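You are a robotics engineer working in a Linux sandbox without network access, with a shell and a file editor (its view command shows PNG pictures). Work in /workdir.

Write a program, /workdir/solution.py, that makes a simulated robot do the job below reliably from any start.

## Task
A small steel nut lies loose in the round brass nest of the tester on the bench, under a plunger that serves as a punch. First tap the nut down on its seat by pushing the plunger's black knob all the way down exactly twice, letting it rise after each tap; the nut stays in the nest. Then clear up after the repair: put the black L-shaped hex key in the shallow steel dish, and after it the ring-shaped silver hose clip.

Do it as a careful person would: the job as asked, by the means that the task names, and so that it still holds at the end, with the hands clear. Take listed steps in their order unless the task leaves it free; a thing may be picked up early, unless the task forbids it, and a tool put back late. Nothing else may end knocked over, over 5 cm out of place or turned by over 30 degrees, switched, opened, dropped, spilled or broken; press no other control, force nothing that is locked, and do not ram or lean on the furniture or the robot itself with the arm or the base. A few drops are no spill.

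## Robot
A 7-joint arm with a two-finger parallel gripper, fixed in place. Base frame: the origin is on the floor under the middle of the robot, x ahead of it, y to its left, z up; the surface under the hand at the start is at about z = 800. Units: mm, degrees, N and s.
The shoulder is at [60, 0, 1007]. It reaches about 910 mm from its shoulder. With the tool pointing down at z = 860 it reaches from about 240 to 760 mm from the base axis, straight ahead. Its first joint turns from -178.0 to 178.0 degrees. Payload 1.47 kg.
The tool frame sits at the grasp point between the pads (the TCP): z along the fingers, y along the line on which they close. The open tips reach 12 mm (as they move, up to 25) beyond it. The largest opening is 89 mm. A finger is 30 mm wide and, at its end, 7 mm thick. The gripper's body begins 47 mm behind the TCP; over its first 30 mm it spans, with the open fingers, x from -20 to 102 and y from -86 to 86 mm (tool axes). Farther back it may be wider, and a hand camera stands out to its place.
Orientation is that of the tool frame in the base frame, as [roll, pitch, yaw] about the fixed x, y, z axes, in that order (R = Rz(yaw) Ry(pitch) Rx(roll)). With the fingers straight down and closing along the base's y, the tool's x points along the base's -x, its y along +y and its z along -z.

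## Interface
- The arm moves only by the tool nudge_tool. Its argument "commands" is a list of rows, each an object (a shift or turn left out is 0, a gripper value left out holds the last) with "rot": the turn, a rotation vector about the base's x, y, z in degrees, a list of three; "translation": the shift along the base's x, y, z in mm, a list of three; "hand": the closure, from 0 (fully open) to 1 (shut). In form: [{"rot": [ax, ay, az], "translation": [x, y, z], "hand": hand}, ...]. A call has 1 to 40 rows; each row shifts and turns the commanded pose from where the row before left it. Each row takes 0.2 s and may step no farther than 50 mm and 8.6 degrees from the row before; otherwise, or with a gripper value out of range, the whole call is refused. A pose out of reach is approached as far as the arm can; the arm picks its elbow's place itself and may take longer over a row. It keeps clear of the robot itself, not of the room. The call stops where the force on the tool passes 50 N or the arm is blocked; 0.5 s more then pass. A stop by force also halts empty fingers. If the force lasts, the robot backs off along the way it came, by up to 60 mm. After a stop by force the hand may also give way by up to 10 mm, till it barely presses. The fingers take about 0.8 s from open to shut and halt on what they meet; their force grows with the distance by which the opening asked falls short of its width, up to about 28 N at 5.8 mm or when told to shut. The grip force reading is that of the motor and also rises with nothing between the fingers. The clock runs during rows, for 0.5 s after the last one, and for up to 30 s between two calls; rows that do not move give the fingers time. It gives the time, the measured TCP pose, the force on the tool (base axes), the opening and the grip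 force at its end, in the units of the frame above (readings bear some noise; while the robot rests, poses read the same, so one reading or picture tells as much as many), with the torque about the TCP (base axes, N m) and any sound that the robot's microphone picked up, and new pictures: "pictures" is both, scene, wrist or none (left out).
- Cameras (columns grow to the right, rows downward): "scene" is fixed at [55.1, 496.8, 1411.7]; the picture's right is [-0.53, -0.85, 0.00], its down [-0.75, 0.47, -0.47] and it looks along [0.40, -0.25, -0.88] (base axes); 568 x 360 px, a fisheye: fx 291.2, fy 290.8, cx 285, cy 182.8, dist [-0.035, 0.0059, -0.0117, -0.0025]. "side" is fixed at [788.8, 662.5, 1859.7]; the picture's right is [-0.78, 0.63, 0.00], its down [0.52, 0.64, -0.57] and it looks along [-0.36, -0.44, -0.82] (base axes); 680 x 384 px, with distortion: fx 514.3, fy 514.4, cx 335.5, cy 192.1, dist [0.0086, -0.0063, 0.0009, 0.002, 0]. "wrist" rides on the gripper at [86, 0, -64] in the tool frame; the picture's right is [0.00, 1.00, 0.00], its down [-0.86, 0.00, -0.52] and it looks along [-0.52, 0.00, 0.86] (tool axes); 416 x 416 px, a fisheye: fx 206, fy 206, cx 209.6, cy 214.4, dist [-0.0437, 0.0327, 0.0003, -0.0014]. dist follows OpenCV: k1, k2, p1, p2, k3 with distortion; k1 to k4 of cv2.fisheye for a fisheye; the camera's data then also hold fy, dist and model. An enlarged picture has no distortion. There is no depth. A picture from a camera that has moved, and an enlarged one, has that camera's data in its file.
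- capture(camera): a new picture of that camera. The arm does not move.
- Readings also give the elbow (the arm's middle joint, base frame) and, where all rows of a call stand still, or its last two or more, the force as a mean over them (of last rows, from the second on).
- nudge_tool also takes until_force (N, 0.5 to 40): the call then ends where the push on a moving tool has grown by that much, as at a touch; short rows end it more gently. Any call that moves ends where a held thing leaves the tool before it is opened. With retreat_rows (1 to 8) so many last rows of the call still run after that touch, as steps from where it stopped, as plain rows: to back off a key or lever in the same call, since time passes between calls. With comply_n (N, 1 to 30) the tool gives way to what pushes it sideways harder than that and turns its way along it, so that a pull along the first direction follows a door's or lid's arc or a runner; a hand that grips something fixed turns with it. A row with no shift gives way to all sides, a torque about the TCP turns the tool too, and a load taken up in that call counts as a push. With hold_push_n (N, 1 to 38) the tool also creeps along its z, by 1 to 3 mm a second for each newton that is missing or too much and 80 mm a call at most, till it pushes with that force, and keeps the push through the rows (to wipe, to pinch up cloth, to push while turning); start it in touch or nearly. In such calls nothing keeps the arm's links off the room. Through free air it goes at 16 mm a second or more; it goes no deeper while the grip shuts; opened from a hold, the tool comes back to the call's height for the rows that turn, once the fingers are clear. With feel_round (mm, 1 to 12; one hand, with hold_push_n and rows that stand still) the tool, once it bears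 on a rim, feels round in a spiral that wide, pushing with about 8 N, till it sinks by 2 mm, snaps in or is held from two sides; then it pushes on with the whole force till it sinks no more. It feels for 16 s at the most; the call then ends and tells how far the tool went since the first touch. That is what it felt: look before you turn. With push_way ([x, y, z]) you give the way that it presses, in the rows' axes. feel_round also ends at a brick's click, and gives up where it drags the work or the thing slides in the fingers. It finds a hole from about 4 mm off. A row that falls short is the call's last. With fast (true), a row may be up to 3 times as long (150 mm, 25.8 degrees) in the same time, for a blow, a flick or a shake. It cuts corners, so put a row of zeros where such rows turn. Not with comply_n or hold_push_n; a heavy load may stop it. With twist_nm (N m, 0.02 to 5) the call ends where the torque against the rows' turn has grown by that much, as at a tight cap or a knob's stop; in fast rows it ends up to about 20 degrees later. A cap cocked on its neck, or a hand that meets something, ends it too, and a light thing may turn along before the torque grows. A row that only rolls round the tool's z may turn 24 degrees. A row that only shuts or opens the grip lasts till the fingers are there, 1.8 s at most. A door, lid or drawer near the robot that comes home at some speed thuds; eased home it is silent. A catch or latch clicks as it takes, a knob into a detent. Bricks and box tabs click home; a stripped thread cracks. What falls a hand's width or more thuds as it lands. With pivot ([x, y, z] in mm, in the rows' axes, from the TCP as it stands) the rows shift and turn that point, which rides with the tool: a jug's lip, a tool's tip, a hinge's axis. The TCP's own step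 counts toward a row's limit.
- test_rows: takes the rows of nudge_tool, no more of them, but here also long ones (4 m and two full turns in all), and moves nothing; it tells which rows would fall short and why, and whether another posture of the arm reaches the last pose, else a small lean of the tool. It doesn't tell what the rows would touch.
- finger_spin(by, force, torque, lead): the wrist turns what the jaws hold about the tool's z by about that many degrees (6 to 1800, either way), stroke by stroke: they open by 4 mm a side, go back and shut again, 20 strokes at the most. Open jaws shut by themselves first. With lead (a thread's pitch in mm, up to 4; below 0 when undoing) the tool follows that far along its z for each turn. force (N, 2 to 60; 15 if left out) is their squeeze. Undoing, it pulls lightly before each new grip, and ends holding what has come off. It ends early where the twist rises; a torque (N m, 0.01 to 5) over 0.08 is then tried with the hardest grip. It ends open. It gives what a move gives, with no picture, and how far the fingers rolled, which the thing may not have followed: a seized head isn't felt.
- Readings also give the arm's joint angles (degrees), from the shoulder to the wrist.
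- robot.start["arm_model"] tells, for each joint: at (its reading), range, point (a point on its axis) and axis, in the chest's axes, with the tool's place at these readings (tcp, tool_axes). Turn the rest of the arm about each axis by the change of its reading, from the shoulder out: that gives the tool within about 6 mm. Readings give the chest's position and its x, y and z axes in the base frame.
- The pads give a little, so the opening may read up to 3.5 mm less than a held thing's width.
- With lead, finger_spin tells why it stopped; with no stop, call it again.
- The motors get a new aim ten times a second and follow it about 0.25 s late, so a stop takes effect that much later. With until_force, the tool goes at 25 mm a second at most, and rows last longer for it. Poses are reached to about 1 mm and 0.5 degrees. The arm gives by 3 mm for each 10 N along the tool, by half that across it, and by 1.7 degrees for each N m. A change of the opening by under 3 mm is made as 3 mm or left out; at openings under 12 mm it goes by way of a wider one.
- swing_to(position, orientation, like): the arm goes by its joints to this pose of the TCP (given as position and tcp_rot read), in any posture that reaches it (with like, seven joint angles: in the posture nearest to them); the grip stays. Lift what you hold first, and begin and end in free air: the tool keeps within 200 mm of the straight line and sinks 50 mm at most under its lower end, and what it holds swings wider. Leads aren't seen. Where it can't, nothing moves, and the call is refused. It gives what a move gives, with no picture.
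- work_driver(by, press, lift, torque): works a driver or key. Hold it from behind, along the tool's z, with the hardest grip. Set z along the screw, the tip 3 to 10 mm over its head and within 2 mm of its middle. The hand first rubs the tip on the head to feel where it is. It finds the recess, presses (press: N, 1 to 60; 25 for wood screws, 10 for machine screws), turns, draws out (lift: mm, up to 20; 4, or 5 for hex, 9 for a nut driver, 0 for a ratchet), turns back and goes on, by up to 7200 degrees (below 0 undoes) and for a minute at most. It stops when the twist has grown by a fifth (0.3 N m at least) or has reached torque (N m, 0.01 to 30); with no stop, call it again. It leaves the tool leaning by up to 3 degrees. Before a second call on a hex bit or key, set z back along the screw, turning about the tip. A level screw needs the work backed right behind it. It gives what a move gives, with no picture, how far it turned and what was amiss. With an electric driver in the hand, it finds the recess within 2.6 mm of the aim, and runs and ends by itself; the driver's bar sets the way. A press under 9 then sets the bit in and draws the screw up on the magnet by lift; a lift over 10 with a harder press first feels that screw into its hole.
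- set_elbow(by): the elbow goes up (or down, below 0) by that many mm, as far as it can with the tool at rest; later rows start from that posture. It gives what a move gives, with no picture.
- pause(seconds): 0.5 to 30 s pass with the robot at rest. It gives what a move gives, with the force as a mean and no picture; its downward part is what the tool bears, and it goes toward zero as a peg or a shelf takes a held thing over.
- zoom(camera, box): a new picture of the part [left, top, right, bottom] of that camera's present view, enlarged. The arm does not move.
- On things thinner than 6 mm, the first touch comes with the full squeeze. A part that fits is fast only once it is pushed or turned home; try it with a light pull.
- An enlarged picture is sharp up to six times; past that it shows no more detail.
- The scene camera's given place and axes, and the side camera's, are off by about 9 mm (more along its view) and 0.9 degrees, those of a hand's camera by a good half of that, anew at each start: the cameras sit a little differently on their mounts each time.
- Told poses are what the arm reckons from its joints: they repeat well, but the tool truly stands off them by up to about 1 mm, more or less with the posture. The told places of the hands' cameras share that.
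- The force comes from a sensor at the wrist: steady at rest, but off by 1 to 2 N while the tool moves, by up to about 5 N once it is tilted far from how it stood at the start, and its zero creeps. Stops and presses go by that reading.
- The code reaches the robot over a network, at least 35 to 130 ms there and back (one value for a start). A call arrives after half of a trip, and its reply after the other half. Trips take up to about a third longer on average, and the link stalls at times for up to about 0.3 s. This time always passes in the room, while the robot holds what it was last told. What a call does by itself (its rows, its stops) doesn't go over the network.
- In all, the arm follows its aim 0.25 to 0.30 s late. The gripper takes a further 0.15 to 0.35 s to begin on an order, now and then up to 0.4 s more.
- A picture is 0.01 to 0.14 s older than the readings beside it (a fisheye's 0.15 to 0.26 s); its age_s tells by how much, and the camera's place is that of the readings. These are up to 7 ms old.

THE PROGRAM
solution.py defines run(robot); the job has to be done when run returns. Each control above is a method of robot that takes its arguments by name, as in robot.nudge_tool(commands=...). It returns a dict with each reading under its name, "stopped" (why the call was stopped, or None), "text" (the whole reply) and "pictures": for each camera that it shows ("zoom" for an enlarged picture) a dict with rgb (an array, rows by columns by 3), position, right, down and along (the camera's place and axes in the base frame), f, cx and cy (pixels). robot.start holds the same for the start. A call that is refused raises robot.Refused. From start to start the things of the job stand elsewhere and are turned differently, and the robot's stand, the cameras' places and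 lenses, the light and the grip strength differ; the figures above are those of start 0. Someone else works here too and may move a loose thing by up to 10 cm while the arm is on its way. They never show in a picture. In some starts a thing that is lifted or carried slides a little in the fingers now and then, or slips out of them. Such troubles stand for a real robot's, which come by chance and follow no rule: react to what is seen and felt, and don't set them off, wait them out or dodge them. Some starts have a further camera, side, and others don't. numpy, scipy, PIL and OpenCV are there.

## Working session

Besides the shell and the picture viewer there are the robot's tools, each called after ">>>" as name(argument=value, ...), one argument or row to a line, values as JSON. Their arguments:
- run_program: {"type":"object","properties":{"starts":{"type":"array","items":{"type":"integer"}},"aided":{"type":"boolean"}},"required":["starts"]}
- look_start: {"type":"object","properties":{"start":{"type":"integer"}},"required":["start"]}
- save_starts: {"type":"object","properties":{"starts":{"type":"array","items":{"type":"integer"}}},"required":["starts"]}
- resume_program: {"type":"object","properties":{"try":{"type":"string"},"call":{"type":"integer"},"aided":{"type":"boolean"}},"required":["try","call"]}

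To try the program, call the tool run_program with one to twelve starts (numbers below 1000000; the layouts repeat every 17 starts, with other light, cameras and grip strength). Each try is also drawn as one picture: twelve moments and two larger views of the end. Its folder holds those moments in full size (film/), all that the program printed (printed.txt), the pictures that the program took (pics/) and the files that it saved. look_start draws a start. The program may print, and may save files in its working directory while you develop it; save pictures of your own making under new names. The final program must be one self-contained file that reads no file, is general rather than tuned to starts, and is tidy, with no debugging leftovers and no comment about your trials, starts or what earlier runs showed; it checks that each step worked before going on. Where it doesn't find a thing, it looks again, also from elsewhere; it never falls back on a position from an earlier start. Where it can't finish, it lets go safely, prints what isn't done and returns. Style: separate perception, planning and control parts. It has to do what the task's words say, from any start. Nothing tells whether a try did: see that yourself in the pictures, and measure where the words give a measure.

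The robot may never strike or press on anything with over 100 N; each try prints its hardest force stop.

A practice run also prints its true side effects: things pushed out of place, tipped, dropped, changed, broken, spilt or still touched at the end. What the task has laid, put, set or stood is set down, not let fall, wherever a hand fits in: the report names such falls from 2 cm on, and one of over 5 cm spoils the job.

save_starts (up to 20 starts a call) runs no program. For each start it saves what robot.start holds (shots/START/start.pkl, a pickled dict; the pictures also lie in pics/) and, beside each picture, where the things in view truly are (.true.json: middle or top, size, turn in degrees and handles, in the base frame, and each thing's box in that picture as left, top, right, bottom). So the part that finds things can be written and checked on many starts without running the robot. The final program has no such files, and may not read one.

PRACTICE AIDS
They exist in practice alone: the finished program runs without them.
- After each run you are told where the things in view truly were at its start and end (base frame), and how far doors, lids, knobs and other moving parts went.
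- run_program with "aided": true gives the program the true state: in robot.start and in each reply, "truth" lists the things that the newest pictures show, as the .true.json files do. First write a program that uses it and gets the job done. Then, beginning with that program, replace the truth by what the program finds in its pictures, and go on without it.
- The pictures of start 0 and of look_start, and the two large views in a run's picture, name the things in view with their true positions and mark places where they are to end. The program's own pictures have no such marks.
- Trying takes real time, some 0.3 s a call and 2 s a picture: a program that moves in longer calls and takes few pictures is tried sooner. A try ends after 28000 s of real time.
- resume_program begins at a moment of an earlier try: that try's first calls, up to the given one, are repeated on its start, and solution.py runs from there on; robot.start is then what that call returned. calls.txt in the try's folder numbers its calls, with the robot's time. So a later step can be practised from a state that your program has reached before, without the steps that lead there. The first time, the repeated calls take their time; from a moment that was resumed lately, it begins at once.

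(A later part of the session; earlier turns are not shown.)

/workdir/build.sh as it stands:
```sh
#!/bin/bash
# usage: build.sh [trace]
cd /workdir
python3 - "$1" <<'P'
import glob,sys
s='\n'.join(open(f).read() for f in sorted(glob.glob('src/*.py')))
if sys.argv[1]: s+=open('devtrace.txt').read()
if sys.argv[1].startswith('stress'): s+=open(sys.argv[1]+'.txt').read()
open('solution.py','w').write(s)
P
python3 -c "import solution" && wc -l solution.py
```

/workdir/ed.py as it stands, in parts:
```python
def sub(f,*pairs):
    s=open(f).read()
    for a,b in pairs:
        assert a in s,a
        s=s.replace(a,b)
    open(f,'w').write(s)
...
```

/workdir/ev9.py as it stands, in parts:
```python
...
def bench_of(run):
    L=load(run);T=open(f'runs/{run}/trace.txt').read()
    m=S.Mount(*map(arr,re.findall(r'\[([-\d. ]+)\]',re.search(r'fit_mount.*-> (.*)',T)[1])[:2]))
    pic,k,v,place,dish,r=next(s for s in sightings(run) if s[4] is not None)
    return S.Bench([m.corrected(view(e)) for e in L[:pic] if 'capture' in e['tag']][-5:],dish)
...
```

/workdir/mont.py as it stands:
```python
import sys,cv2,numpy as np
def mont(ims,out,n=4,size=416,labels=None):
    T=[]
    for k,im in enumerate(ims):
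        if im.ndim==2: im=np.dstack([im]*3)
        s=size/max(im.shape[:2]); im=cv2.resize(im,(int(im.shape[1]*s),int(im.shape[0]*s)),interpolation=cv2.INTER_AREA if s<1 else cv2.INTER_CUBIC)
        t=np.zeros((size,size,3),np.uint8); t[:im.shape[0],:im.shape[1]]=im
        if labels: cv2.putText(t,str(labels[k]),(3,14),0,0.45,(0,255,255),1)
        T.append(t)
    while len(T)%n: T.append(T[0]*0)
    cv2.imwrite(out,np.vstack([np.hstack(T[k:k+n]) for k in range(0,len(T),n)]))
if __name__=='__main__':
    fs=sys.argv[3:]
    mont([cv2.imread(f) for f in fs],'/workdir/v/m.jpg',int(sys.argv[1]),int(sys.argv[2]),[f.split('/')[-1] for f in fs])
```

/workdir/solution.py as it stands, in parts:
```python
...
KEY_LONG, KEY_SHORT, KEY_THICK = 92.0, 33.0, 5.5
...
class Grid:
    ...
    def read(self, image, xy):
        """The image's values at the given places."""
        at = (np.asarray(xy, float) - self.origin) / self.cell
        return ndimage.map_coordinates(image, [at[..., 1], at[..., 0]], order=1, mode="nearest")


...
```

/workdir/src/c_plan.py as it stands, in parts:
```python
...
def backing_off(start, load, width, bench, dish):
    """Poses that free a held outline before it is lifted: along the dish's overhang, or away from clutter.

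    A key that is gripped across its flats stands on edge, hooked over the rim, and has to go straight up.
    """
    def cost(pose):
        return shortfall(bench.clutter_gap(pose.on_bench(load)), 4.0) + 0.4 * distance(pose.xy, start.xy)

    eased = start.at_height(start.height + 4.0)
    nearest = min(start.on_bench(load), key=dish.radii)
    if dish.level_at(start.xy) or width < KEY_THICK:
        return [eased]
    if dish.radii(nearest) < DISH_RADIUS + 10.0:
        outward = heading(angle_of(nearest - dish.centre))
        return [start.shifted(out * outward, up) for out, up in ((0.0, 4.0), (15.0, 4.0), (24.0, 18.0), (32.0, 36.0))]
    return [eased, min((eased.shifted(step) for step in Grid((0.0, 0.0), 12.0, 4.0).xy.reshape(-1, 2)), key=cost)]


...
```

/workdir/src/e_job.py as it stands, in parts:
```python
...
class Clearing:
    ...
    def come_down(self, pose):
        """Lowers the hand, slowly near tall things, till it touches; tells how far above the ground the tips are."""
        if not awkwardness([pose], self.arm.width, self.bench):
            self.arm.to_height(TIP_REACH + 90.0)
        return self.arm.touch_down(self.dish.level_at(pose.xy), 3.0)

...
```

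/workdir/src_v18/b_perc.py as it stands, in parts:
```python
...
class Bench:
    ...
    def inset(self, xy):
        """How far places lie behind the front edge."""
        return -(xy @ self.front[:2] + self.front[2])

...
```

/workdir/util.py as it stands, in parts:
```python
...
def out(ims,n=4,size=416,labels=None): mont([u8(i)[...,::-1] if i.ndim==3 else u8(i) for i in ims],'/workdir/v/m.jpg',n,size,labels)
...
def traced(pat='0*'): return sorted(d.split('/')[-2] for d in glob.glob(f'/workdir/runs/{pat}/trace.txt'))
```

```bash
cd /workdir && python3 sm.py '026*' | sed 's/cal\[[^]]*\],//; s/pT hT pT hT//'; cat ev9.py | head -20; cat > ev13.py <<'E'
from util import *
from ev9 import bench_of
ims=[];lab=[]
for run in traced('026*'):
    b=bench_of(run); b=b[0] if isinstance(b,tuple) else b
    im=np.zeros(b.bare.shape+(3,));im[b.bare]=200;im[b.gaps[0]<0]=(200,160,0);im[b.gaps[1]<0]=(160,0,0);im[abs(b.inset(b.grid.xy))<3]=(0,255,0)
    ims.append(im[100:780,300:780].transpose(1,0,2)[::-1,::-1].copy());lab.append(run)
out(ims,4,300,lab)
E
python3 ev13.py
```

```text
026_start2091 0.26]  K88 v0 pick6.0 V0 K83 C82 v-4 pick40.8 V4 C84 K89
026_start2244 0.31]  K85 v0 notthere#17 pickFAIL K89 K86 v0 pick6.1 V0 K85 C86 v-5 pick41.5 V-1 C58#25 K87
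026_start3003 0.29]  K90 v0 pick6.0 V0 K90 C86 v-5 pick42.0 V-1 C81 K79
026_start3021 0.23]  K94 v1 pick5.9 SLIP@65z22 K93 v1 pick5.9 V0 K87 C75 v-4 pick41.7 V0 C72 K88
026_start3035 0.31]  K95 v0 pick6.0 V0 K94 C86 v-5 pick41.6 V0 C70 K94
026_start3037 0.28]  K91 v0 pick6.0 V0 K84 C86 v-5 pick42.0 V-1 C81 K77
026_start3051 0.34]  K89 v1 pick6.1 V2 K71 C76 v-4 pick39.9 V0 C76 K61#23
026_start3060 0.31]  K90 v0 notthere#17 pickFAIL K90 K90 v0 pick6.1 SLIP@77z55 K86 V0 pick6.3 V0 K84 C84 v-5 pick41.2 V-1 C-#25 C75 C71 K85
026_start3066 0.37]  K91 v0 pick6.0 V0 K88 C91 v-4 pick42.0 V4 C76 K88
026_start3071 0.46]  K93 v1 pick6.5 V0 K86 C89 v-4 pick41.8 V0 C77 K82
026_start3076 0.27]  K92 v0 pick6.0 SLIP@64z49 K93 v0 pick6.0 SLIP@77z55 K95 K92 v0 pick6.0 SLIP@93z51 K93 K92 v0 pick6.0 off8 V0 K88 C76 v-5 pick42.1 V0 C75 K82
026_start3079 0.18]  K86 v0 pick5.9 V0 K92 C78 v-4 pick50.8 V0 C77 K90
from util import *
import sys
from multiprocessing import Pool
def bench_of(run):
    L=load(run);T=open(f'runs/{run}/trace.txt').read()
    m=S.Mount(*map(arr,re.findall(r'\[([-\d. ]+)\]',re.search(r'fit_mount.*-> (.*)',T)[1])[:2]))
    pic,k,v,place,dish,r=next(s for s in sightings(run) if s[4] is not None)
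    return S.Bench([m.corrected(view(e)) for e in L[:pic] if 'capture' in e['tag']][-5:],dish)
def f(run):
    o=[];b=bench_of(run)
    for pic,k,v,place,dish,r in sightings(run):
        if dish is None or k=='Dish' or pic>60: continue
        t=S.fallen_thing_sighted(S.Key,v,place,dish,b)
        if t or (r=='None' and k=='Key'): o.append(f'{pic}{k[0]}{"-" if r=="None" else "+"}'+('(%d %d n%d r%d)'%(*t.centre,len(t.points),dish.radii(t.points).max()) if t else ''))
    return run+' '+' '.join(o)
if __name__=='__main__':
    for r in Pool(2).map(f,sum((traced(a) for a in sys.argv[1:]),[])): print(r[:500])
```

View /workdir/v/m.jpg

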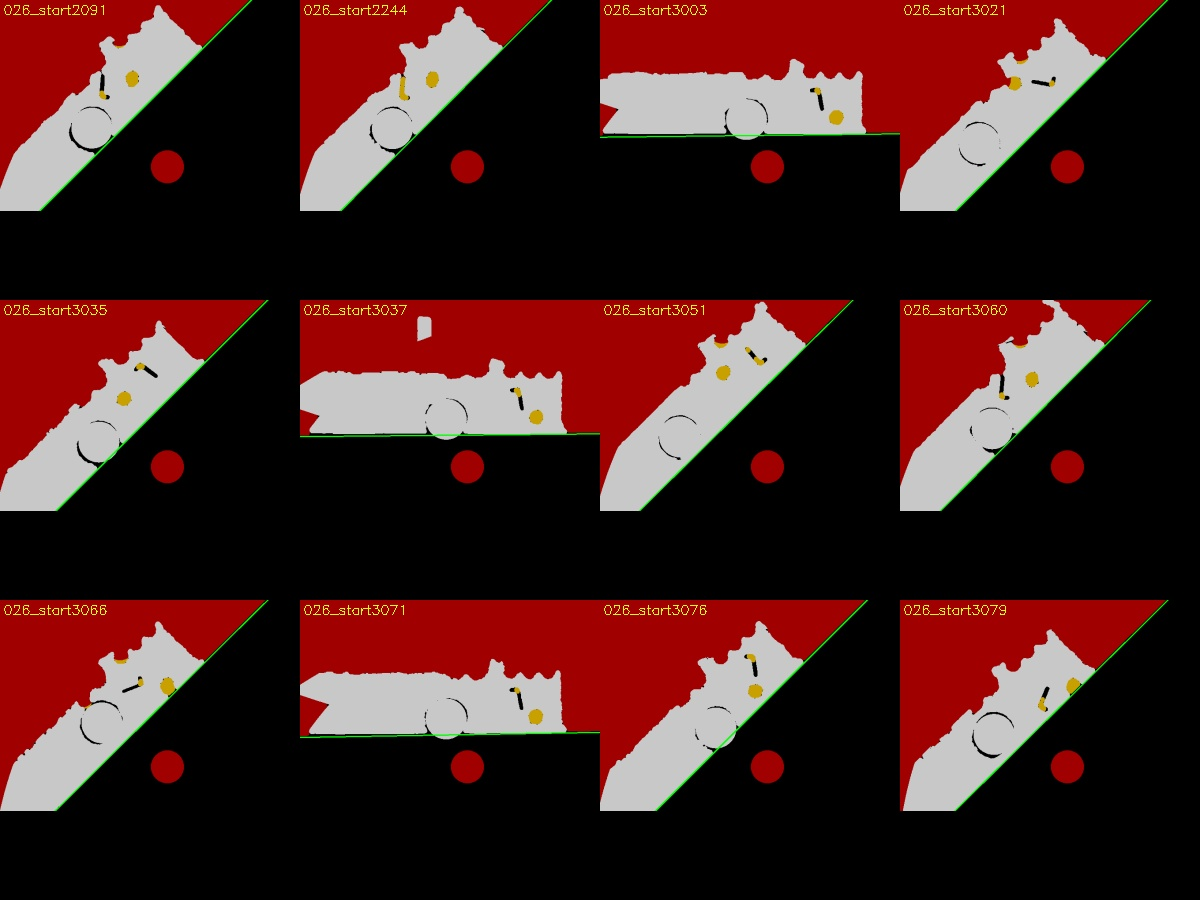

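```bash
cd /workdir && ./build.sh && cp solution.py final_candidate.py && awk 'length>120{print FILENAME": "FNR}' solution.py; python3 -m pyflakes solution.py 2>&1 | head -3; python3 - <<'E'
import ast,re
s=open('/workdir/solution.py').read();t=ast.parse(s)
names={n.name for n in ast.walk(t) if isinstance(n,(ast.FunctionDef,ast.ClassDef))}|{n.id for n in ast.walk(t) if isinstance(n,ast.Name) and isinstance(n.ctx,ast.Store)}|{n.attr for n in ast.walk(t) if isinstance(n,ast.Attribute) and isinstance(n.ctx,ast.Store)}
used={n.id for n in ast.walk(t) if isinstance(n,ast.Name) and isinstance(n.ctx,ast.Load)}|{n.attr for n in ast.walk(t) if isinstance(n,ast.Attribute) and isinstance(n.ctx,ast.Load)}
print('unused',names-used)
for f in ast.walk(t):
    if isinstance(f,ast.FunctionDef):
        u={n.id for n in ast.walk(f) if isinstance(n,ast.Name) and isinstance(n.ctx,ast.Load)}
        d=({a.arg for a in f.args.args}|{n.id for n in ast.walk(f) if isinstance(n,ast.Name) and isinstance(n.ctx,ast.Store)})-u-{'self','_'}
        if d: print(f.name,d)
print(re.findall(r'.*(?:truth|open\(|pickle|print).*',s))
E
./build.sh stress
```

```text
1367 solution.py
python3.13: No module named pyflakes
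unused {'_', 'run', '__init__'}
['        """The gap between the wall and the fingers\' footprint, which has to be all inside or all outside."""', '        """Takes the footprint of a known thing off the map."""', '    """The fingertips\' footprint, in the hand\'s level frame."""', '        print("Done: the nut is tapped twice, and the hex key and the hose clip lie in the dish.")', '        print(f"Not done: {\', \'.join(to_do)} ({trouble}).")']
1447 solution.py
```

>>> run_program(
  starts=[2,3,5,8,12,16],
  aided=true,
)

```text
start 2: the program ran to its end; ended at 655 s after 360 calls; force stops 0; side effects: hose clip was let fall 3 cm into its place; picture: runs/027_start2/film.png
truly, at the start (base frame, mm): tester plunger middle [622.0, 354.0, 1006.0], slid to -0.0 (shut 0.0, open 62.0); hex key middle [368.0, 93.0, 802.0], turned 157.0 degrees; steel parts dish middle [207.0, 332.0, 821.0], turned 169.0 degrees; hose clip middle [429.0, -29.0, 806.0], turned 71.0 degrees
truly, at the end (base frame, mm): tester plunger middle [622.0, 354.0, 1006.0], slid to -0.0 (shut 0.0, open 62.0); hex key middle [208.0, 328.0, 816.0], turned 33.0 degrees; steel parts dish middle [207.0, 332.0, 821.0], turned 169.0 degrees; hose clip middle [237.0, 314.0, 835.0], turned 163.0 degrees; sponge middle [445.0, 375.0, 816.0]; moulded cap middle [527.0, 244.0, 811.0], turned -45.0 degrees
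truly, parts that move: tester plunger slides from 0 (shut) to 62 (open) mm: -0 at the start, -0 to 62 on the way, -0 at the end; tester reset button slides from 0 (shut) to 4 (open) mm: -0 at the start, -0 to -0 on the way, -0 at the end; tester power switch turns from 0 (shut) to 90 (open) degrees: 0 at the start, 0 to 0 on the way, 0 at the end; tester air valve turns from 0 (shut) to 90 (open) degrees: 0 at the start, 0 to 0 on the way, 0 at the end; kitchen scale tare button slides from 0 (shut) to 2 (open) mm: -0 at the start, -0 to -0 on the way, -0 at the end
Done: the nut is tapped twice, and the hex key and the hose clip lie in the dish.

start 3: the program ran to its end; ended at 641 s after 359 calls; force stops 0; side effects: none; picture: runs/027_start3/film.png
truly, at the start (base frame, mm): tester plunger middle [690.0, -240.0, 1006.0], slid to -0.0 (shut 0.0, open 62.0); hex key middle [399.0, -330.0, 802.0], turned -51.0 degrees; steel parts dish middle [403.0, 76.0, 821.0], turned 15.0 degrees; hose clip middle [387.0, -85.0, 806.0], turned 149.0 degrees
truly, at the end (base frame, mm): tester plunger middle [690.0, -240.0, 1006.0], slid to -0.0 (shut 0.0, open 62.0); hex key middle [441.0, 143.0, 816.0], turned 50.0 degrees; steel parts dish middle [439.0, 152.0, 821.0], turned 10.0 degrees; hose clip middle [392.0, 118.0, 836.0], turned -56.0 degrees; sponge middle [580.0, -100.0, 816.0]
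truly, parts that move: tester plunger slides from 0 (shut) to 62 (open) mm: -0 at the start, -0 to 62 on the way, -0 at the end; tester reset button slides from 0 (shut) to 4 (open) mm: -0 at the start, -0 to -0 on the way, -0 at the end; tester power switch turns from 0 (shut) to 90 (open) degrees: 0 at the start, 0 to 0 on the way, 0 at the end; tester air valve turns from 0 (shut) to 90 (open) degrees: 0 at the start, 0 to 0 on the way, 0 at the end
Done: the nut is tapped twice, and the hex key and the hose clip lie in the dish.

start 5: the program ran to its end; ended at 763 s after 393 calls; force stops 0; side effects: none; picture: runs/027_start5/film.png
truly, at the start (base frame, mm): tester plunger middle [640.0, -240.0, 1006.0], slid to -0.0 (shut 0.0, open 62.0); hex key middle [305.0, -261.0, 802.0], turned 131.0 degrees; steel parts dish middle [269.0, 9.0, 821.0], turned 17.0 degrees; hose clip middle [427.0, -246.0, 806.0], turned -37.0 degrees
truly, at the end (base frame, mm): tester plunger middle [640.0, -240.0, 1006.0], slid to -0.0 (shut 0.0, open 62.0); hex key middle [271.0, -1.0, 816.0], turned -85.0 degrees; steel parts dish middle [282.0, 4.0, 821.0], turned 14.0 degrees; hose clip middle [309.0, -44.0, 833.0], turned 77.0 degrees; sponge middle [530.0, -100.0, 816.0]; moulded cap middle [495.0, -250.0, 811.0], turned -90.0 degrees
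truly, parts that move: tester plunger slides from 0 (shut) to 62 (open) mm: -0 at the start, -0 to 62 on the way, -0 at the end; tester reset button slides from 0 (shut) to 4 (open) mm: -0 at the start, -0 to -0 on the way, -0 at the end; tester power switch turns from 0 (shut) to 90 (open) degrees: 0 at the start, 0 to 0 on the way, 0 at the end; tester air valve turns from 0 (shut) to 90 (open) degrees: 0 at the start, 0 to 0 on the way, 0 at the end
Done: the nut is tapped twice, and the hex key and the hose clip lie in the dish.

start 8: the program ran to its end; ended at 1552 s after 907 calls; force stops 0; side effects: none; picture: runs/027_start8/film.png
truly, at the start (base frame, mm): tester plunger middle [728.0, 318.0, 1006.0], slid to -0.0 (shut 0.0, open 62.0); hex key middle [571.0, 50.0, 802.0], turned -139.0 degrees; steel parts dish middle [196.0, 397.0, 821.0], turned -5.0 degrees; hose clip middle [488.0, 198.0, 806.0], turned 36.0 degrees
truly, at the end (base frame, mm): tester plunger middle [728.0, 318.0, 1006.0], slid to -0.0 (shut 0.0, open 62.0); hex key middle [191.0, 381.0, 816.0], turned 150.0 degrees; steel parts dish middle [196.0, 399.0, 821.0], turned -2.0 degrees; hose clip middle [239.0, 332.0, 819.0], turned 39.0 degrees; sponge middle [551.0, 340.0, 816.0]
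truly, parts that move: tester plunger slides from 0 (shut) to 62 (open) mm: -0 at the start, -0 to 62 on the way, -0 at the end; tester reset button slides from 0 (shut) to 4 (open) mm: -0 at the start, -0 to -0 on the way, -0 at the end; tester power switch turns from 0 (shut) to 90 (open) degrees: 0 at the start, 0 to 0 on the way, 0 at the end; tester air valve turns from 0 (shut) to 90 (open) degrees: 0 at the start, 0 to 0 on the way, 0 at the end; kitchen scale tare button slides from 0 (shut) to 2 (open) mm: -0 at the start, -0 to -0 on the way, -0 at the end
Not done: the hose clip in the dish (the hose clip couldn't be brought to the dish).

start 12: the program ran to its end; ended at 691 s after 338 calls; force stops 0; side effects: none; picture: runs/027_start12/film.png
truly, at the start (base frame, mm): tester plunger middle [657.0, 318.0, 1006.0], slid to -0.0 (shut 0.0, open 62.0); hex key middle [454.0, 106.0, 802.0], turned -100.0 degrees; steel parts dish middle [167.0, 397.0, 821.0], turned 139.0 degrees; hose clip middle [442.0, 238.0, 806.0], turned 4.0 degrees
truly, at the end (base frame, mm): tester plunger middle [657.0, 318.0, 1006.0], slid to -0.0 (shut 0.0, open 62.0); hex key middle [209.0, 372.0, 816.0], turned 52.0 degrees; steel parts dish middle [190.0, 382.0, 821.0], turned 129.0 degrees; hose clip middle [171.0, 384.0, 819.0], turned 71.0 degrees; sponge middle [481.0, 340.0, 816.0]
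truly, parts that move: tester plunger slides from 0 (shut) to 62 (open) mm: -0 at the start, -0 to 62 on the way, -0 at the end; tester reset button slides from 0 (shut) to 4 (open) mm: -0 at the start, -0 to -0 on the way, -0 at the end; tester power switch turns from 0 (shut) to 90 (open) degrees: 0 at the start, 0 to 0 on the way, 0 at the end; tester air valve turns from 0 (shut) to 90 (open) degrees: 0 at the start, 0 to 0 on the way, 0 at the end; kitchen scale tare button slides from 0 (shut) to 2 (open) mm: -0 at the start, -0 to -0 on the way, -0 at the end
Done: the nut is tapped twice, and the hex key and the hose clip lie in the dish.

start 16: the program ran to its end; ended at 669 s after 364 calls; force stops 0; side effects: hex key was let fall 5 cm into its place; picture: runs/027_start16/film.png
truly, at the start (base frame, mm): tester plunger middle [657.0, 318.0, 1006.0], slid to -0.0 (shut 0.0, open 62.0); hex key middle [518.0, 73.0, 802.0], turned 9.0 degrees; steel parts dish middle [237.0, 232.0, 821.0], turned 20.0 degrees; hose clip middle [405.0, 53.0, 806.0], turned 14.0 degrees
truly, at the end (base frame, mm): tester plunger middle [657.0, 318.0, 1006.0], slid to -0.0 (shut 0.0, open 62.0); hex key middle [274.0, 211.0, 802.0], turned 33.0 degrees; steel parts dish middle [237.0, 231.0, 821.0], turned 21.0 degrees; hose clip middle [406.0, 46.0, 806.0], turned 14.0 degrees; sponge middle [481.0, 340.0, 816.0]; moulded cap middle [562.0, 209.0, 811.0], turned -45.0 degrees; M10 hex nut middle [657.0, 318.0, 853.0], turned -45.0 degrees; moulded cap middle [622.0, 149.0, 811.0], turned -5.0 degrees
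truly, parts that move: tester plunger slides from 0 (shut) to 62 (open) mm: -0 at the start, -0 to 62 on the way, -0 at the end; tester reset button slides from 0 (shut) to 4 (open) mm: -0 at the start, -0 to -0 on the way, -0 at the end; tester power switch turns from 0 (shut) to 90 (open) degrees: 0 at the start, 0 to 0 on the way, 0 at the end; tester air valve turns from 0 (shut) to 90 (open) degrees: 0 at the start, 0 to 0 on the way, 0 at the end; kitchen scale tare button slides from 0 (shut) to 2 (open) mm: -0 at the start, -0 to -0 on the way, -0 at the end
Not done: the hex key in the dish, the hose clip in the dish (the hex key wasn't found).
```

```bash
cd /workdir && ./build.sh && python3 sm.py '027*' | sed 's/cal\[[^]]*\],//; s/pT hT pT hT//; s/ [KC][0-9][0-9]\(#[0-9]*\)\?//g; s/ v0//g; s/ v-[45]//g; s/\/a[0-9]*\/in[0-9]*//'
```

```text
1367 solution.py
027_start12 0.25]  (r408 z2 t0) pick6.0 
   DROP69 (r52 z19 t90) K-#18 V18 DRAW (r53 z19 t110) V18 DRAW (r47 z19 t113) V-1 pick5.5 V0 (r10 z16 t180) IN V-1 pick6.0 v-1 BACK (r409 z2 t180) v-1 pick6.0 
   DROP83 (r98 z13 t103) v-1 pick5.2 
   DROP75 (r102 z16 t124) K-#28 pick5.5 off32 
   DROP67 DISHMOVED10,-10 (r71 z30 t79) V34 DRAW (r72 z30 t79) v-1 pick4.3 
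   DROP65 (r101 z13 t89) v-1 pick4.3 
   DROP86 (r101 z13 t90) v19 DRAW (r101 z14 t116) pick5.5 off32 
   DROP72 DISHMOVED13,-5 (r21 z16 t0) IN (r290 z6 t0) v-6 pick42.0 
   DROP97 (r97 z6 t0) pick40.0 off31 
   DROP85 (r169 z5 t175) v52 pickFAIL v53 pickFAIL pick41.5 
   DROP94 (r135 z5 t175) pick42.0 
   DROP88 (r104 z5 t175) pick42.0 off31 V-1 (r19 z19 t175) IN (r21 z16 t0)
027_start16 0.18]  (r322 z2 t0) pick6.3 SLIP@64z54 (r240 z2 t180) v9 pickFAIL v9 pickFAIL v9 pickFAIL (r237 z2 t180) v9 pickFAIL v9 pickFAIL v9 pickFAIL v5 DRAW (r268 z2 t180) pick6.3 off16 
   DROP93 (r79 z2 t0) v5 DRAW (r104 z2 t0) pick6.3 
   DROP96 (r43 z2 t0) K-#31 K-#33 K-#35 TUCKED v34 DRAW (r42 z2 t0) K-#36 K-#38 K-#40 K-#41 TUCKED v33 DRAW (r43 z2 t0) K-#42 K-#44 K-#45 K-#47 TUCKED v4 DRAW (r42 z2 t0) K-#48 K-#50 K-#52 TUCKED v34 DRAW K-#53 K-#55 K-#57 K-#58 TUCKED v34 DRAW K-#59 K-#61 K-#62 K-#64 K-#65 K-#66 K-#67 K-#68 K-#69 K-#76 K-#83 TUCKED v33 DRAW K-#84 K-#86 K-#88 K-#89 K-#90 K-#91 K-#92 K-#93 K-#100 K-#107
027_start2 0.56]  (r288 z2 t0) notthere#17 pickFAIL (r347 z2 t0) pick6.0 
   DROP82 (r96 z2 t0) pick6.0 off32 
   DROP92 (r152 z2 t180) pick6.0 
   DROP88 (r142 z2 t180) pick6.0 
   DROP82 (r64 z2 t0) K-#26 K-#28 K-#29 K-#31 K-#32 K-#33 TUCKED v4 DRAW (r95 z2 t0) pick6.5 
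   DROP73 (r74 z2 t0) v4 DRAW (r105 z2 t0) pick6.5 
   DROP85 (r58 z2 t0) K-#38 K-#40 K-#41 K-#43 K-#44 TUCKED v4 DRAW (r90 z2 t0) pick6.5 off31 
   DROP67 (r5 z16 t0) IN (r423 z6 t0) pick50.0 
   DROP80 (r172 z24 t92) C-#49 C-#51 C-#52 C-#54 C-#55 C-#56 ST96 C-#57 ST99 pick12.1 
   DROP97 (r100 z24 t92) C-#58 C-#60 C-#61 C-#63 C-#64 ST90 pick12.1 off32 
   DROP94 (r93 z24 t92) C-#65 C-#67 C-#69 C-#70 ST87 v47 DRAW (r92 z24 t92) C-#71 C-#73 C-#74 C-#76 C-#77 C-#78 ST83 pick12.1 off32 
   DROP62 (r34 z35 t91) C-#79 C-#81 C-#82 C-#84 C-#85 ST64 IN (r4 z16 t0)
027_start3 0.24]  (r406 z2 t0) pick6.5 
   DROP95 DISHMOVED42,69 (r179 z2 t180) pick5.9 
   DROP78 (r118 z2 t180) pick6.5 
   DROP95 (r58 z2 t0) K-#22 K-#24 K-#26 TUCKED v4 DRAW (r91 z2 t0) pick5.9 off32 
   DROP80 (r91 z14 t74) v13 DRAW (r90 z14 t65) pick5.2 
   DROP96 (r97 z13 t78) pick4.9 SLIP@171z56 (r98 z13 t89) v4 DRAW (r96 z13 t77) K-#32 pick5.2 
   DROP89 (r99 z14 t70) pick5.2 
   DROP80 (r100 z13 t90) pick4.9 SLIP@228z55 (r100 z13 t96) v-1 DRAW pick4.9 V19 v27 DISHMOVED-2,4 (r99 z13 t94) pick4.3 SLIP@273z55 (r100 z13 t88) pick4.9 V16 v32 DISHMOVED-4,3 (r98 z13 t92) pick4.3 V0 (r9 z16 t0) IN (r242 z6 t0) pick41.2 
   DROP77 (r165 z5 t175) pick41.9 
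   DROP78 (r58 z36 t131) C-#52 C-#54 D64#55 C-#55 C-#57 ST91 IN (r9 z16 t0)
027_start5 0.13]  (r272 z2 t0) notthere#17 pickFAIL (r357 z2 t0) pick6.0 
   DROP76 (r100 z13 t86) pick4.8 
   DROP77 (r101 z14 t112) pick5.6 off32 
   DROP85 DISHMOVED13,-5 (r11 z16 t0) IN V0 pick6.4 BACK (r330 z2 t0) pick6.4 SLIP@140z23 (r292 z2 t0) pick6.0 
   DROP94 (r98 z28 t147) pick6.0 off31 
   DROP77 (r104 z2 t0) v4 DRAW (r110 z2 t0) pick6.4 off32 
   DROP74 (r66 z2 t180) K-#32 K-#34 K-#35 K-#36 K-#38 K-#39 K-#40 TUCKED v4 DRAW (r72 z2 t180) K-#41 K-#43 K-#44 K-#46 K-#47 K-#48 TUCKED v4 DRAW (r75 z2 t180) K-#49 K-#51 K-#52 K-#54 K-#55 TUCKED v4 DRAW (r85 z2 t180) K-#56 K-#58 K-#59 K-#61 K-#62 K-#63 TUCKED v4 DRAW (r102 z2 t180) K-#64 K-#66 K-#67 K-#68 K-#70 K-#71 K-#72 TUCKED v4 DRAW (r119 z2 t180) pick6.0 off32 
   DROP85 (r94 z13 t104) pick5.2 V0 (r11 z16 t180) IN (r289 z6 t0) pick40.0 
   DROP80 (r137 z5 t175) pick40.5 
   DROP70 (r55 z33 t110) C-#80 C-#82 C-#84 C-#85 ST87 IN (r12 z16 t180)
027_start8 0.36]  (r510 z2 t0) notthere#17 pickFAIL (r564 z2 t0) pick6.0 
   DROP77 (r60 z2 t0) K-#21 K-#23 K-#24 K-#26 K-#27 TUCKED K-#28 TUCKED v4 DRAW (r65 z2 t0) K-#29 K-#31 K-#32 K-#33 K-#35 K-#36 TUCKED v4 DRAW (r77 z2 t0) v4 DRAW (r110 z2 t0) pick6.0 SLIP@151z55 (r88 z2 t0) pick6.0 off32 SLIP@164z55 (r99 z2 t0) pick6.0 off31 SLIP@176z55 (r131 z2 t180) pick6.0 
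   DROP77 (r64 z2 t0) K-#44 K-#46 K-#47 K-#49 K-#50 TUCKED v4 DRAW (r94 z2 t0) pick5.7 off32 SLIP@227z12 (r105 z2 t0) pick6.0 
   DROP96 (r149 z2 t180) pick6.0 SLIP@255z55 (r106 z2 t0) pick6.0 
   DROP67 (r54 z34 t158) V0 pick6.5 V0 (r3 z16 t180) IN V0 pick6.0 SLIP@298z90 BACK (r284 z2 t0) pick6.0 SLIP@314z22 (r308 z2 t180) pick6.0 
   DROP97 (r99 z13 t86) pick4.7 SLIP@343z55 (r99 z13 t91) v28 DRAW (r99 z13 t99) pick4.7 
   DROP82 (r100 z13 t93) pick4.4 
   DROP68 (r100 z13 t87) v25 DRAW (r100 z13 t98) pick4.7 V0 (r19 z16 t0) IN (r353 z6 t0) pick41.6 
   DROP98 (r110 z6 t0) pick40.0 
   DROP97 (r87 z25 t67) C-#75 C-#77 C-#79 C-#80 ST88 pick41.1 
   DROP89 (r100 z19 t91) C-#81 C-#83 C-#85 C-#86 C-#87 ST64 pick51.2 
   DROP91 (r80 z19 t91) C-#88 C-#90 C-#91 C-#93 C-#94 ST62 v21 DRAW C-#95 C-#97 C-#98 C-#100 C-#101 ST64 v37 pickFAIL C-#102 C-#104 C-#105 C-#106 C-#108 ST65 v30 DRAW C-#109 C-#111 C-#112 C-#114 ST64 v37 pickFAIL C-#115 C-#117 C-#118 C-#119 C-#121 ST99 v19 DRAW C-#122 C-#124 C-#126 ST59 C-#127 ST67 v20 DRAW C-#128 C-#130 C-#131 C-#133 C-#134 ST62 v37 pickFAIL C-#135 C-#137 C-#138 C-#139 C-#141 ST66 v30 DRAW (r79 z19 t91) C-#142 C-#144 C-#145 C-#147 ST55 v37 pickFAIL C-#148 C-#150 C-#151 C-#152 C-#154 ST67 v31 DRAW C-#155 C-#157 C-#158 C-#160 ST65 v37 pickFAIL C-#161 C-#163 C-#164 C-#165 C-#167 ST65 v33 DRAW C-#168 C-#170 C-#171 C-#173 ST65 v37 pickFAIL C-#174 C-#176 C-#177 C-#178 C-#180 ST69 v30 DRAW C-#181 C-#183 C-#185 ST57 v37 pickFAIL C-#186 C-#188 C-#189 C-#190 C-#192 ST67 v31 DRAW C-#193 C-#195 C-#197 C-#198 ST63 v38 pickFAIL C-#199 C-#201 C-#202 C-#203 C-#205 ST64 v30 DRAW C-#206 C-#208 C-#210 ST63 v38 pickFAIL C-#211 C-#213 C-#214 C-#215 C-#217 ST97 v20 DRAW (r80 z19 t91) C-#218 C-#220 C-#222 C-#223 ST54 C-#224 ST63 v19 DRAW (r79 z19 t91) C-#225 C-#227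 C-#228 C-#230 C-#231 ST59 v37 pickFAIL C-#232 C-#234 C-#235 C-#236 C-#238 ST64
```

```bash
cd /workdir && python3 - <<'E'
from ed import *
sub('src/c_plan.py',('or width < KEY_THICK:','or width < KEY_THICK + 0.15:'))
sub('src/e_job.py',('''        """Lowers the hand, slowly near tall things, till it touches; tells how far above the ground the tips are."""''','''        """Lowers the hand till it touches, slowly near tall things; tells how far above the ground the tips are."""'''))
E
./build.sh && cp solution.py final_candidate.py && awk 'length>120{print FNR}' solution.py; grep -n -i -E 'trial|earlier|start [0-9]|debug|trace|stress' solution.py; sed -n '/^class Mount/,/^def fit_mount/p' solution.py; tail -5 solution.py
```

```text
1367 solution.py
class Mount:
    """How the hand camera truly sits, as a shift and a turn from its given pose, in tool axes."""
    shift: tuple = (0.0, 0.0, 0.0)
    turn: tuple = (0.0, 0.0, 0.0)

    def pose(self, view):
        turn = Rotation.from_rotvec(view.tool @ self.turn, degrees=True).as_matrix()
        return view.eye + view.tool @ self.shift, turn @ view.axes

    def corrected(self, view):
        eye, axes = self.pose(view)
        picture = dict(view.picture, position=eye, right=axes[:, 0], down=axes[:, 1], along=axes[:, 2])
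        return View(picture, view.tcp, view.tool)


def fit_mount(sightings):
    except (Unfinished, robot.Refused) as trouble:
        print(f"Not done: {', '.join(to_do)} ({trouble}).")
    finally:
        with suppress(robot.Refused):
            withdraw(arm)
```

>>> run_program(
  starts=[50001,50002,50003,50004,50005,50006,50007,50008,50009,50010,50011,50012],
)

```text
start 50001: the program ran to its end; ended at 167 s after 93 calls; force stops 0; side effects: none; picture: runs/028_start50001/film.png
truly, at the start (base frame, mm): tester plunger middle [640.0, -290.0, 1006.0], slid to -0.0 (shut 0.0, open 62.0); hex key middle [254.0, -348.0, 802.0], turned -171.0 degrees; steel parts dish middle [266.0, 132.0, 821.0], turned 74.0 degrees; hose clip middle [298.0, -147.0, 806.0], turned 44.0 degrees
truly, at the end (base frame, mm): tester plunger middle [640.0, -290.0, 1006.0], slid to -0.0 (shut 0.0, open 62.0); hex key middle [267.0, 130.0, 816.0], turned -16.0 degrees; steel parts dish middle [266.0, 132.0, 821.0], turned 74.0 degrees; hose clip middle [282.0, 163.0, 820.0], turned 113.0 degrees
truly, parts that move: tester plunger slides from 0 (shut) to 62 (open) mm: -0 at the start, -0 to 62 on the way, -0 at the end; tester reset button slides from 0 (shut) to 4 (open) mm: -0 at the start, -0 to -0 on the way, -0 at the end; tester power switch turns from 0 (shut) to 90 (open) degrees: 0 at the start, 0 to 0 on the way, 0 at the end; tester air valve turns from 0 (shut) to 90 (open) degrees: 0 at the start, 0 to 0 on the way, 0 at the end; kitchen scale tare button slides from 0 (shut) to 2 (open) mm: -0 at the start, -0 to -0 on the way, -0 at the end
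Done: the nut is tapped twice, and the hex key and the hose clip lie in the dish.

start 50002: the program ran to its end; ended at 191 s after 99 calls; force stops 0; side effects: none; picture: runs/028_start50002/film.png
truly, at the start (base frame, mm): tester plunger middle [640.0, -240.0, 1006.0], slid to -0.0 (shut 0.0, open 62.0); hex key middle [305.0, -261.0, 802.0], turned 131.0 degrees; steel parts dish middle [269.0, 9.0, 821.0], turned 17.0 degrees; hose clip middle [427.0, -246.0, 806.0], turned -37.0 degrees
truly, at the end (base frame, mm): tester plunger middle [640.0, -240.0, 1006.0], slid to -0.0 (shut 0.0, open 62.0); hex key middle [273.0, 11.0, 816.0], turned 61.0 degrees; steel parts dish middle [269.0, 9.0, 821.0], turned 17.0 degrees; hose clip middle [262.0, 19.0, 820.0], turned -21.0 degrees; sponge middle [530.0, -100.0, 816.0]; moulded cap middle [495.0, -250.0, 811.0], turned -90.0 degrees
truly, parts that move: tester plunger slides from 0 (shut) to 62 (open) mm: -0 at the start, -0 to 62 on the way, -0 at the end; tester reset button slides from 0 (shut) to 4 (open) mm: -0 at the start, -0 to -0 on the way, -0 at the end; tester power switch turns from 0 (shut) to 90 (open) degrees: 0 at the start, 0 to 0 on the way, 0 at the end; tester air valve turns from 0 (shut) to 90 (open) degrees: 0 at the start, 0 to 0 on the way, 0 at the end
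Done: the nut is tapped twice, and the hex key and the hose clip lie in the dish.

start 50003: the program ran to its end; ended at 161 s after 92 calls; force stops 0; side effects: none; picture: runs/028_start50003/film.png
truly, at the start (base frame, mm): tester plunger middle [657.0, 318.0, 1006.0], slid to -0.0 (shut 0.0, open 62.0); hex key middle [433.0, 159.0, 802.0], turned -68.0 degrees; steel parts dish middle [261.0, 295.0, 821.0], turned -59.0 degrees; hose clip middle [429.0, 1.0, 806.0], turned -88.0 degrees
truly, at the end (base frame, mm): tester plunger middle [657.0, 318.0, 1006.0], slid to -0.0 (shut 0.0, open 62.0); hex key middle [262.0, 298.0, 816.0], turned -35.0 degrees; steel parts dish middle [261.0, 295.0, 821.0], turned -59.0 degrees; hose clip middle [273.0, 306.0, 820.0], turned 82.0 degrees; sponge middle [481.0, 340.0, 816.0]; moulded cap middle [562.0, 209.0, 811.0], turned -45.0 degrees
truly, parts that move: tester plunger slides from 0 (shut) to 62 (open) mm: -0 at the start, -0 to 62 on the way, -0 at the end; tester reset button slides from 0 (shut) to 4 (open) mm: -0 at the start, -0 to -0 on the way, -0 at the end; tester power switch turns from 0 (shut) to 90 (open) degrees: 0 at the start, 0 to 0 on the way, 0 at the end; tester air valve turns from 0 (shut) to 90 (open) degrees: 0 at the start, 0 to 0 on the way, 0 at the end
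Done: the nut is tapped twice, and the hex key and the hose clip lie in the dish.

start 50004: the program ran to its end; ended at 197 s after 101 calls; force stops 0; side effects: none; picture: runs/028_start50004/film.png
truly, at the start (base frame, mm): tester plunger middle [640.0, -290.0, 1006.0], slid to -0.0 (shut 0.0, open 62.0); hex key middle [437.0, -212.0, 802.0], turned -91.0 degrees; steel parts dish middle [300.0, 128.0, 821.0], turned -33.0 degrees; hose clip middle [225.0, -91.0, 806.0], turned -160.0 degrees
truly, at the end (base frame, mm): tester plunger middle [640.0, -290.0, 1006.0], slid to -0.0 (shut 0.0, open 62.0); hex key middle [309.0, 130.0, 816.0], turned -77.0 degrees; steel parts dish middle [300.0, 128.0, 821.0], turned -33.0 degrees; hose clip middle [323.0, 136.0, 820.0], turned -81.0 degrees
truly, parts that move: tester plunger slides from 0 (shut) to 62 (open) mm: -0 at the start, -0 to 62 on the way, -0 at the end; tester reset button slides from 0 (shut) to 4 (open) mm: -0 at the start, -0 to -0 on the way, -0 at the end; tester power switch turns from 0 (shut) to 90 (open) degrees: 0 at the start, 0 to 0 on the way, 0 at the end; tester air valve turns from 0 (shut) to 90 (open) degrees: 0 at the start, 0 to 0 on the way, 0 at the end
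Done: the nut is tapped twice, and the hex key and the hose clip lie in the dish.

start 50005: the program ran to its end; ended at 250 s after 136 calls; force stops 0; side effects: none; picture: runs/028_start50005/film.png
truly, at the start (base frame, mm): tester plunger middle [728.0, 318.0, 1006.0], slid to -0.0 (shut 0.0, open 62.0); hex key middle [571.0, 50.0, 802.0], turned -139.0 degrees; steel parts dish middle [196.0, 397.0, 821.0], turned -5.0 degrees; hose clip middle [488.0, 198.0, 806.0], turned 36.0 degrees
truly, at the end (base frame, mm): tester plunger middle [728.0, 318.0, 1006.0], slid to -0.0 (shut 0.0, open 62.0); hex key middle [198.0, 397.0, 816.0], turned -34.0 degrees; steel parts dish middle [196.0, 397.0, 821.0], turned -5.0 degrees; hose clip middle [207.0, 411.0, 820.0], turned 134.0 degrees
truly, parts that move: tester plunger slides from 0 (shut) to 62 (open) mm: -0 at the start, -0 to 62 on the way, -0 at the end; tester reset button slides from 0 (shut) to 4 (open) mm: -0 at the start, -0 to -0 on the way, -0 at the end; tester power switch turns from 0 (shut) to 90 (open) degrees: 0 at the start, 0 to 0 on the way, 0 at the end; tester air valve turns from 0 (shut) to 90 (open) degrees: 0 at the start, 0 to 0 on the way, 0 at the end
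Done: the nut is tapped twice, and the hex key and the hose clip lie in the dish.

start 50006: the program ran to its end; ended at 193 s after 100 calls; force stops 0; side effects: none; picture: runs/028_start50006/film.png
truly, at the start (base frame, mm): tester plunger middle [657.0, 318.0, 1006.0], slid to -0.0 (shut 0.0, open 62.0); hex key middle [489.0, 97.0, 802.0], turned 53.0 degrees; steel parts dish middle [172.0, 311.0, 821.0], turned -165.0 degrees; hose clip middle [372.0, 197.0, 806.0], turned -158.0 degrees
truly, at the end (base frame, mm): tester plunger middle [657.0, 318.0, 1006.0], slid to -0.0 (shut 0.0, open 62.0); hex key middle [168.0, 310.0, 816.0], turned 140.0 degrees; steel parts dish middle [172.0, 311.0, 821.0], turned -165.0 degrees; hose clip middle [157.0, 293.0, 820.0], turned -66.0 degrees; sponge middle [481.0, 340.0, 816.0]
truly, parts that move: tester plunger slides from 0 (shut) to 62 (open) mm: -0 at the start, -0 to 62 on the way, -0 at the end; tester reset button slides from 0 (shut) to 4 (open) mm: -0 at the start, -0 to -0 on the way, -0 at the end; tester power switch turns from 0 (shut) to 90 (open) degrees: 0 at the start, 0 to 0 on the way, 0 at the end; tester air valve turns from 0 (shut) to 90 (open) degrees: 0 at the start, 0 to 0 on the way, 0 at the end
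Done: the nut is tapped twice, and the hex key and the hose clip lie in the dish.

start 50007: the program ran to its end; ended at 255 s after 135 calls; force stops 0; side effects: none; picture: runs/028_start50007/film.png
truly, at the start (base frame, mm): tester plunger middle [657.0, 318.0, 1006.0], slid to -0.0 (shut 0.0, open 62.0); hex key middle [482.0, 127.0, 802.0], turned -7.0 degrees; steel parts dish middle [100.0, 372.0, 821.0], turned -115.0 degrees; hose clip middle [366.0, 74.0, 806.0], turned 35.0 degrees
truly, at the end (base frame, mm): tester plunger middle [657.0, 318.0, 1006.0], slid to -0.0 (shut 0.0, open 62.0); hex key middle [96.0, 368.0, 816.0], turned -51.0 degrees; steel parts dish middle [100.0, 372.0, 821.0], turned -115.0 degrees; hose clip middle [119.0, 376.0, 820.0], turned 33.0 degrees
truly, parts that move: tester plunger slides from 0 (shut) to 62 (open) mm: -0 at the start, -0 to 62 on the way, -0 at the end; tester reset button slides from 0 (shut) to 4 (open) mm: -0 at the start, -0 to -0 on the way, -0 at the end; tester power switch turns from 0 (shut) to 90 (open) degrees: 0 at the start, 0 to 0 on the way, 0 at the end; tester air valve turns from 0 (shut) to 90 (open) degrees: 0 at the start, 0 to 0 on the way, 0 at the end
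Done: the nut is tapped twice, and the hex key and the hose clip lie in the dish.

start 50008: the program ran to its end; ended at 225 s after 119 calls; force stops 0; side effects: none; picture: runs/028_start50008/film.png
truly, at the start (base frame, mm): tester plunger middle [640.0, -190.0, 1006.0], slid to -0.0 (shut 0.0, open 62.0); hex key middle [365.0, -224.0, 802.0], turned 10.0 degrees; steel parts dish middle [276.0, 95.0, 821.0], turned -66.0 degrees; hose clip middle [284.0, -312.0, 806.0], turned -101.0 degrees
truly, at the end (base frame, mm): tester plunger middle [640.0, -190.0, 1006.0], slid to -0.0 (shut 0.0, open 62.0); hex key middle [277.0, 99.0, 816.0], turned 83.0 degrees; steel parts dish middle [276.0, 95.0, 821.0], turned -66.0 degrees; hose clip middle [257.0, 97.0, 820.0], turned 54.0 degrees; sponge middle [530.0, -50.0, 816.0]
truly, parts that move: tester plunger slides from 0 (shut) to 62 (open) mm: -0 at the start, -0 to 62 on the way, -0 at the end; tester reset button slides from 0 (shut) to 4 (open) mm: -0 at the start, -0 to -0 on the way, -0 at the end; tester power switch turns from 0 (shut) to 90 (open) degrees: 0 at the start, 0 to 0 on the way, 0 at the end; tester air valve turns from 0 (shut) to 90 (open) degrees: 0 at the start, 0 to 0 on the way, 0 at the end
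Done: the nut is tapped twice, and the hex key and the hose clip lie in the dish.

start 50009: the program ran to its end; ended at 209 s after 107 calls; force stops 0; side effects: none; picture: runs/028_start50009/film.png
truly, at the start (base frame, mm): tester plunger middle [657.0, 318.0, 1006.0], slid to -0.0 (shut 0.0, open 62.0); hex key middle [454.0, 106.0, 802.0], turned -100.0 degrees; steel parts dish middle [167.0, 397.0, 821.0], turned 139.0 degrees; hose clip middle [442.0, 238.0, 806.0], turned 4.0 degrees
truly, at the end (base frame, mm): tester plunger middle [657.0, 318.0, 1006.0], slid to -0.0 (shut 0.0, open 62.0); hex key middle [170.0, 397.0, 816.0], turned -30.0 degrees; steel parts dish middle [167.0, 397.0, 821.0], turned 139.0 degrees; hose clip middle [176.0, 428.0, 820.0], turned 171.0 degrees; sponge middle [481.0, 340.0, 816.0]
truly, parts that move: tester plunger slides from 0 (shut) to 62 (open) mm: -0 at the start, -0 to 62 on the way, -0 at the end; tester reset button slides from 0 (shut) to 4 (open) mm: -0 at the start, -0 to -0 on the way, -0 at the end; tester power switch turns from 0 (shut) to 90 (open) degrees: 0 at the start, 0 to 0 on the way, 0 at the end; tester air valve turns from 0 (shut) to 90 (open) degrees: 0 at the start, 0 to 0 on the way, 0 at the end; kitchen scale tare button slides from 0 (shut) to 2 (open) mm: -0 at the start, -0 to -0 on the way, -0 at the end
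Done: the nut is tapped twice, and the hex key and the hose clip lie in the dish.

start 50010: the program ran to its end; ended at 165 s after 91 calls; force stops 0; side effects: none; picture: runs/028_start50010/film.png
truly, at the start (base frame, mm): tester plunger middle [657.0, 318.0, 1006.0], slid to -0.0 (shut 0.0, open 62.0); hex key middle [334.0, 100.0, 802.0], turned -82.0 degrees; steel parts dish middle [139.0, 330.0, 821.0], turned 43.0 degrees; hose clip middle [535.0, 103.0, 806.0], turned -135.0 degrees
truly, at the end (base frame, mm): tester plunger middle [657.0, 318.0, 1006.0], slid to -0.0 (shut 0.0, open 62.0); hex key middle [140.0, 334.0, 816.0], turned -14.0 degrees; steel parts dish middle [139.0, 330.0, 821.0], turned 43.0 degrees; hose clip middle [142.0, 345.0, 820.0], turned -120.0 degrees; sponge middle [481.0, 340.0, 816.0]
truly, parts that move: tester plunger slides from 0 (shut) to 62 (open) mm: -0 at the start, -0 to 62 on the way, -0 at the end; tester reset button slides from 0 (shut) to 4 (open) mm: -0 at the start, -0 to -0 on the way, -0 at the end; tester power switch turns from 0 (shut) to 90 (open) degrees: 0 at the start, 0 to 0 on the way, 0 at the end; tester air valve turns from 0 (shut) to 90 (open) degrees: 0 at the start, 0 to 0 on the way, 0 at the end
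Done: the nut is tapped twice, and the hex key and the hose clip lie in the dish.

start 50011: the program ran to its end; ended at 157 s after 92 calls; force stops 0; side effects: none; picture: runs/028_start50011/film.png
truly, at the start (base frame, mm): tester plunger middle [693.0, 354.0, 1006.0], slid to -0.0 (shut 0.0, open 62.0); hex key middle [481.0, 36.0, 802.0], turned 37.0 degrees; steel parts dish middle [237.0, 303.0, 821.0], turned 81.0 degrees; hose clip middle [353.0, 194.0, 806.0], turned -24.0 degrees
truly, at the end (base frame, mm): tester plunger middle [693.0, 354.0, 1006.0], slid to -0.0 (shut 0.0, open 62.0); hex key middle [238.0, 303.0, 816.0], turned -163.0 degrees; steel parts dish middle [237.0, 303.0, 821.0], turned 81.0 degrees; hose clip middle [250.0, 286.0, 820.0], turned 29.0 degrees; sponge middle [516.0, 375.0, 816.0]
truly, parts that move: tester plunger slides from 0 (shut) to 62 (open) mm: -0 at the start, -0 to 62 on the way, -0 at the end; tester reset button slides from 0 (shut) to 4 (open) mm: -0 at the start, -0 to -0 on the way, -0 at the end; tester power switch turns from 0 (shut) to 90 (open) degrees: 0 at the start, 0 to 0 on the way, 0 at the end; tester air valve turns from 0 (shut) to 90 (open) degrees: 0 at the start, 0 to 0 on the way, 0 at the end
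Done: the nut is tapped twice, and the hex key and the hose clip lie in the dish.

start 50012: the program ran to its end; ended at 177 s after 96 calls; force stops 0; side effects: none; picture: runs/028_start50012/film.png
truly, at the start (base frame, mm): tester plunger middle [693.0, 354.0, 1006.0], slid to -0.0 (shut 0.0, open 62.0); hex key middle [472.0, 33.0, 802.0], turned -58.0 degrees; steel parts dish middle [170.0, 467.0, 821.0], turned -108.0 degrees; hose clip middle [518.0, 176.0, 806.0], turned -39.0 degrees
truly, at the end (base frame, mm): tester plunger middle [693.0, 354.0, 1006.0], slid to -0.0 (shut 0.0, open 62.0); hex key middle [168.0, 465.0, 816.0], turned -28.0 degrees; steel parts dish middle [170.0, 467.0, 821.0], turned -108.0 degrees; hose clip middle [184.0, 481.0, 820.0], turned 54.0 degrees; sponge middle [516.0, 375.0, 816.0]
truly, parts that move: tester plunger slides from 0 (shut) to 62 (open) mm: -0 at the start, -0 to 62 on the way, -0 at the end; tester reset button slides from 0 (shut) to 4 (open) mm: -0 at the start, -0 to -0 on the way, -0 at the end; tester power switch turns from 0 (shut) to 90 (open) degrees: 0 at the start, 0 to 0 on the way, 0 at the end; tester air valve turns from 0 (shut) to 90 (open) degrees: 0 at the start, 0 to 0 on the way, 0 at the end
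Done: the nut is tapped twice, and the hex key and the hose clip lie in the dish.
```

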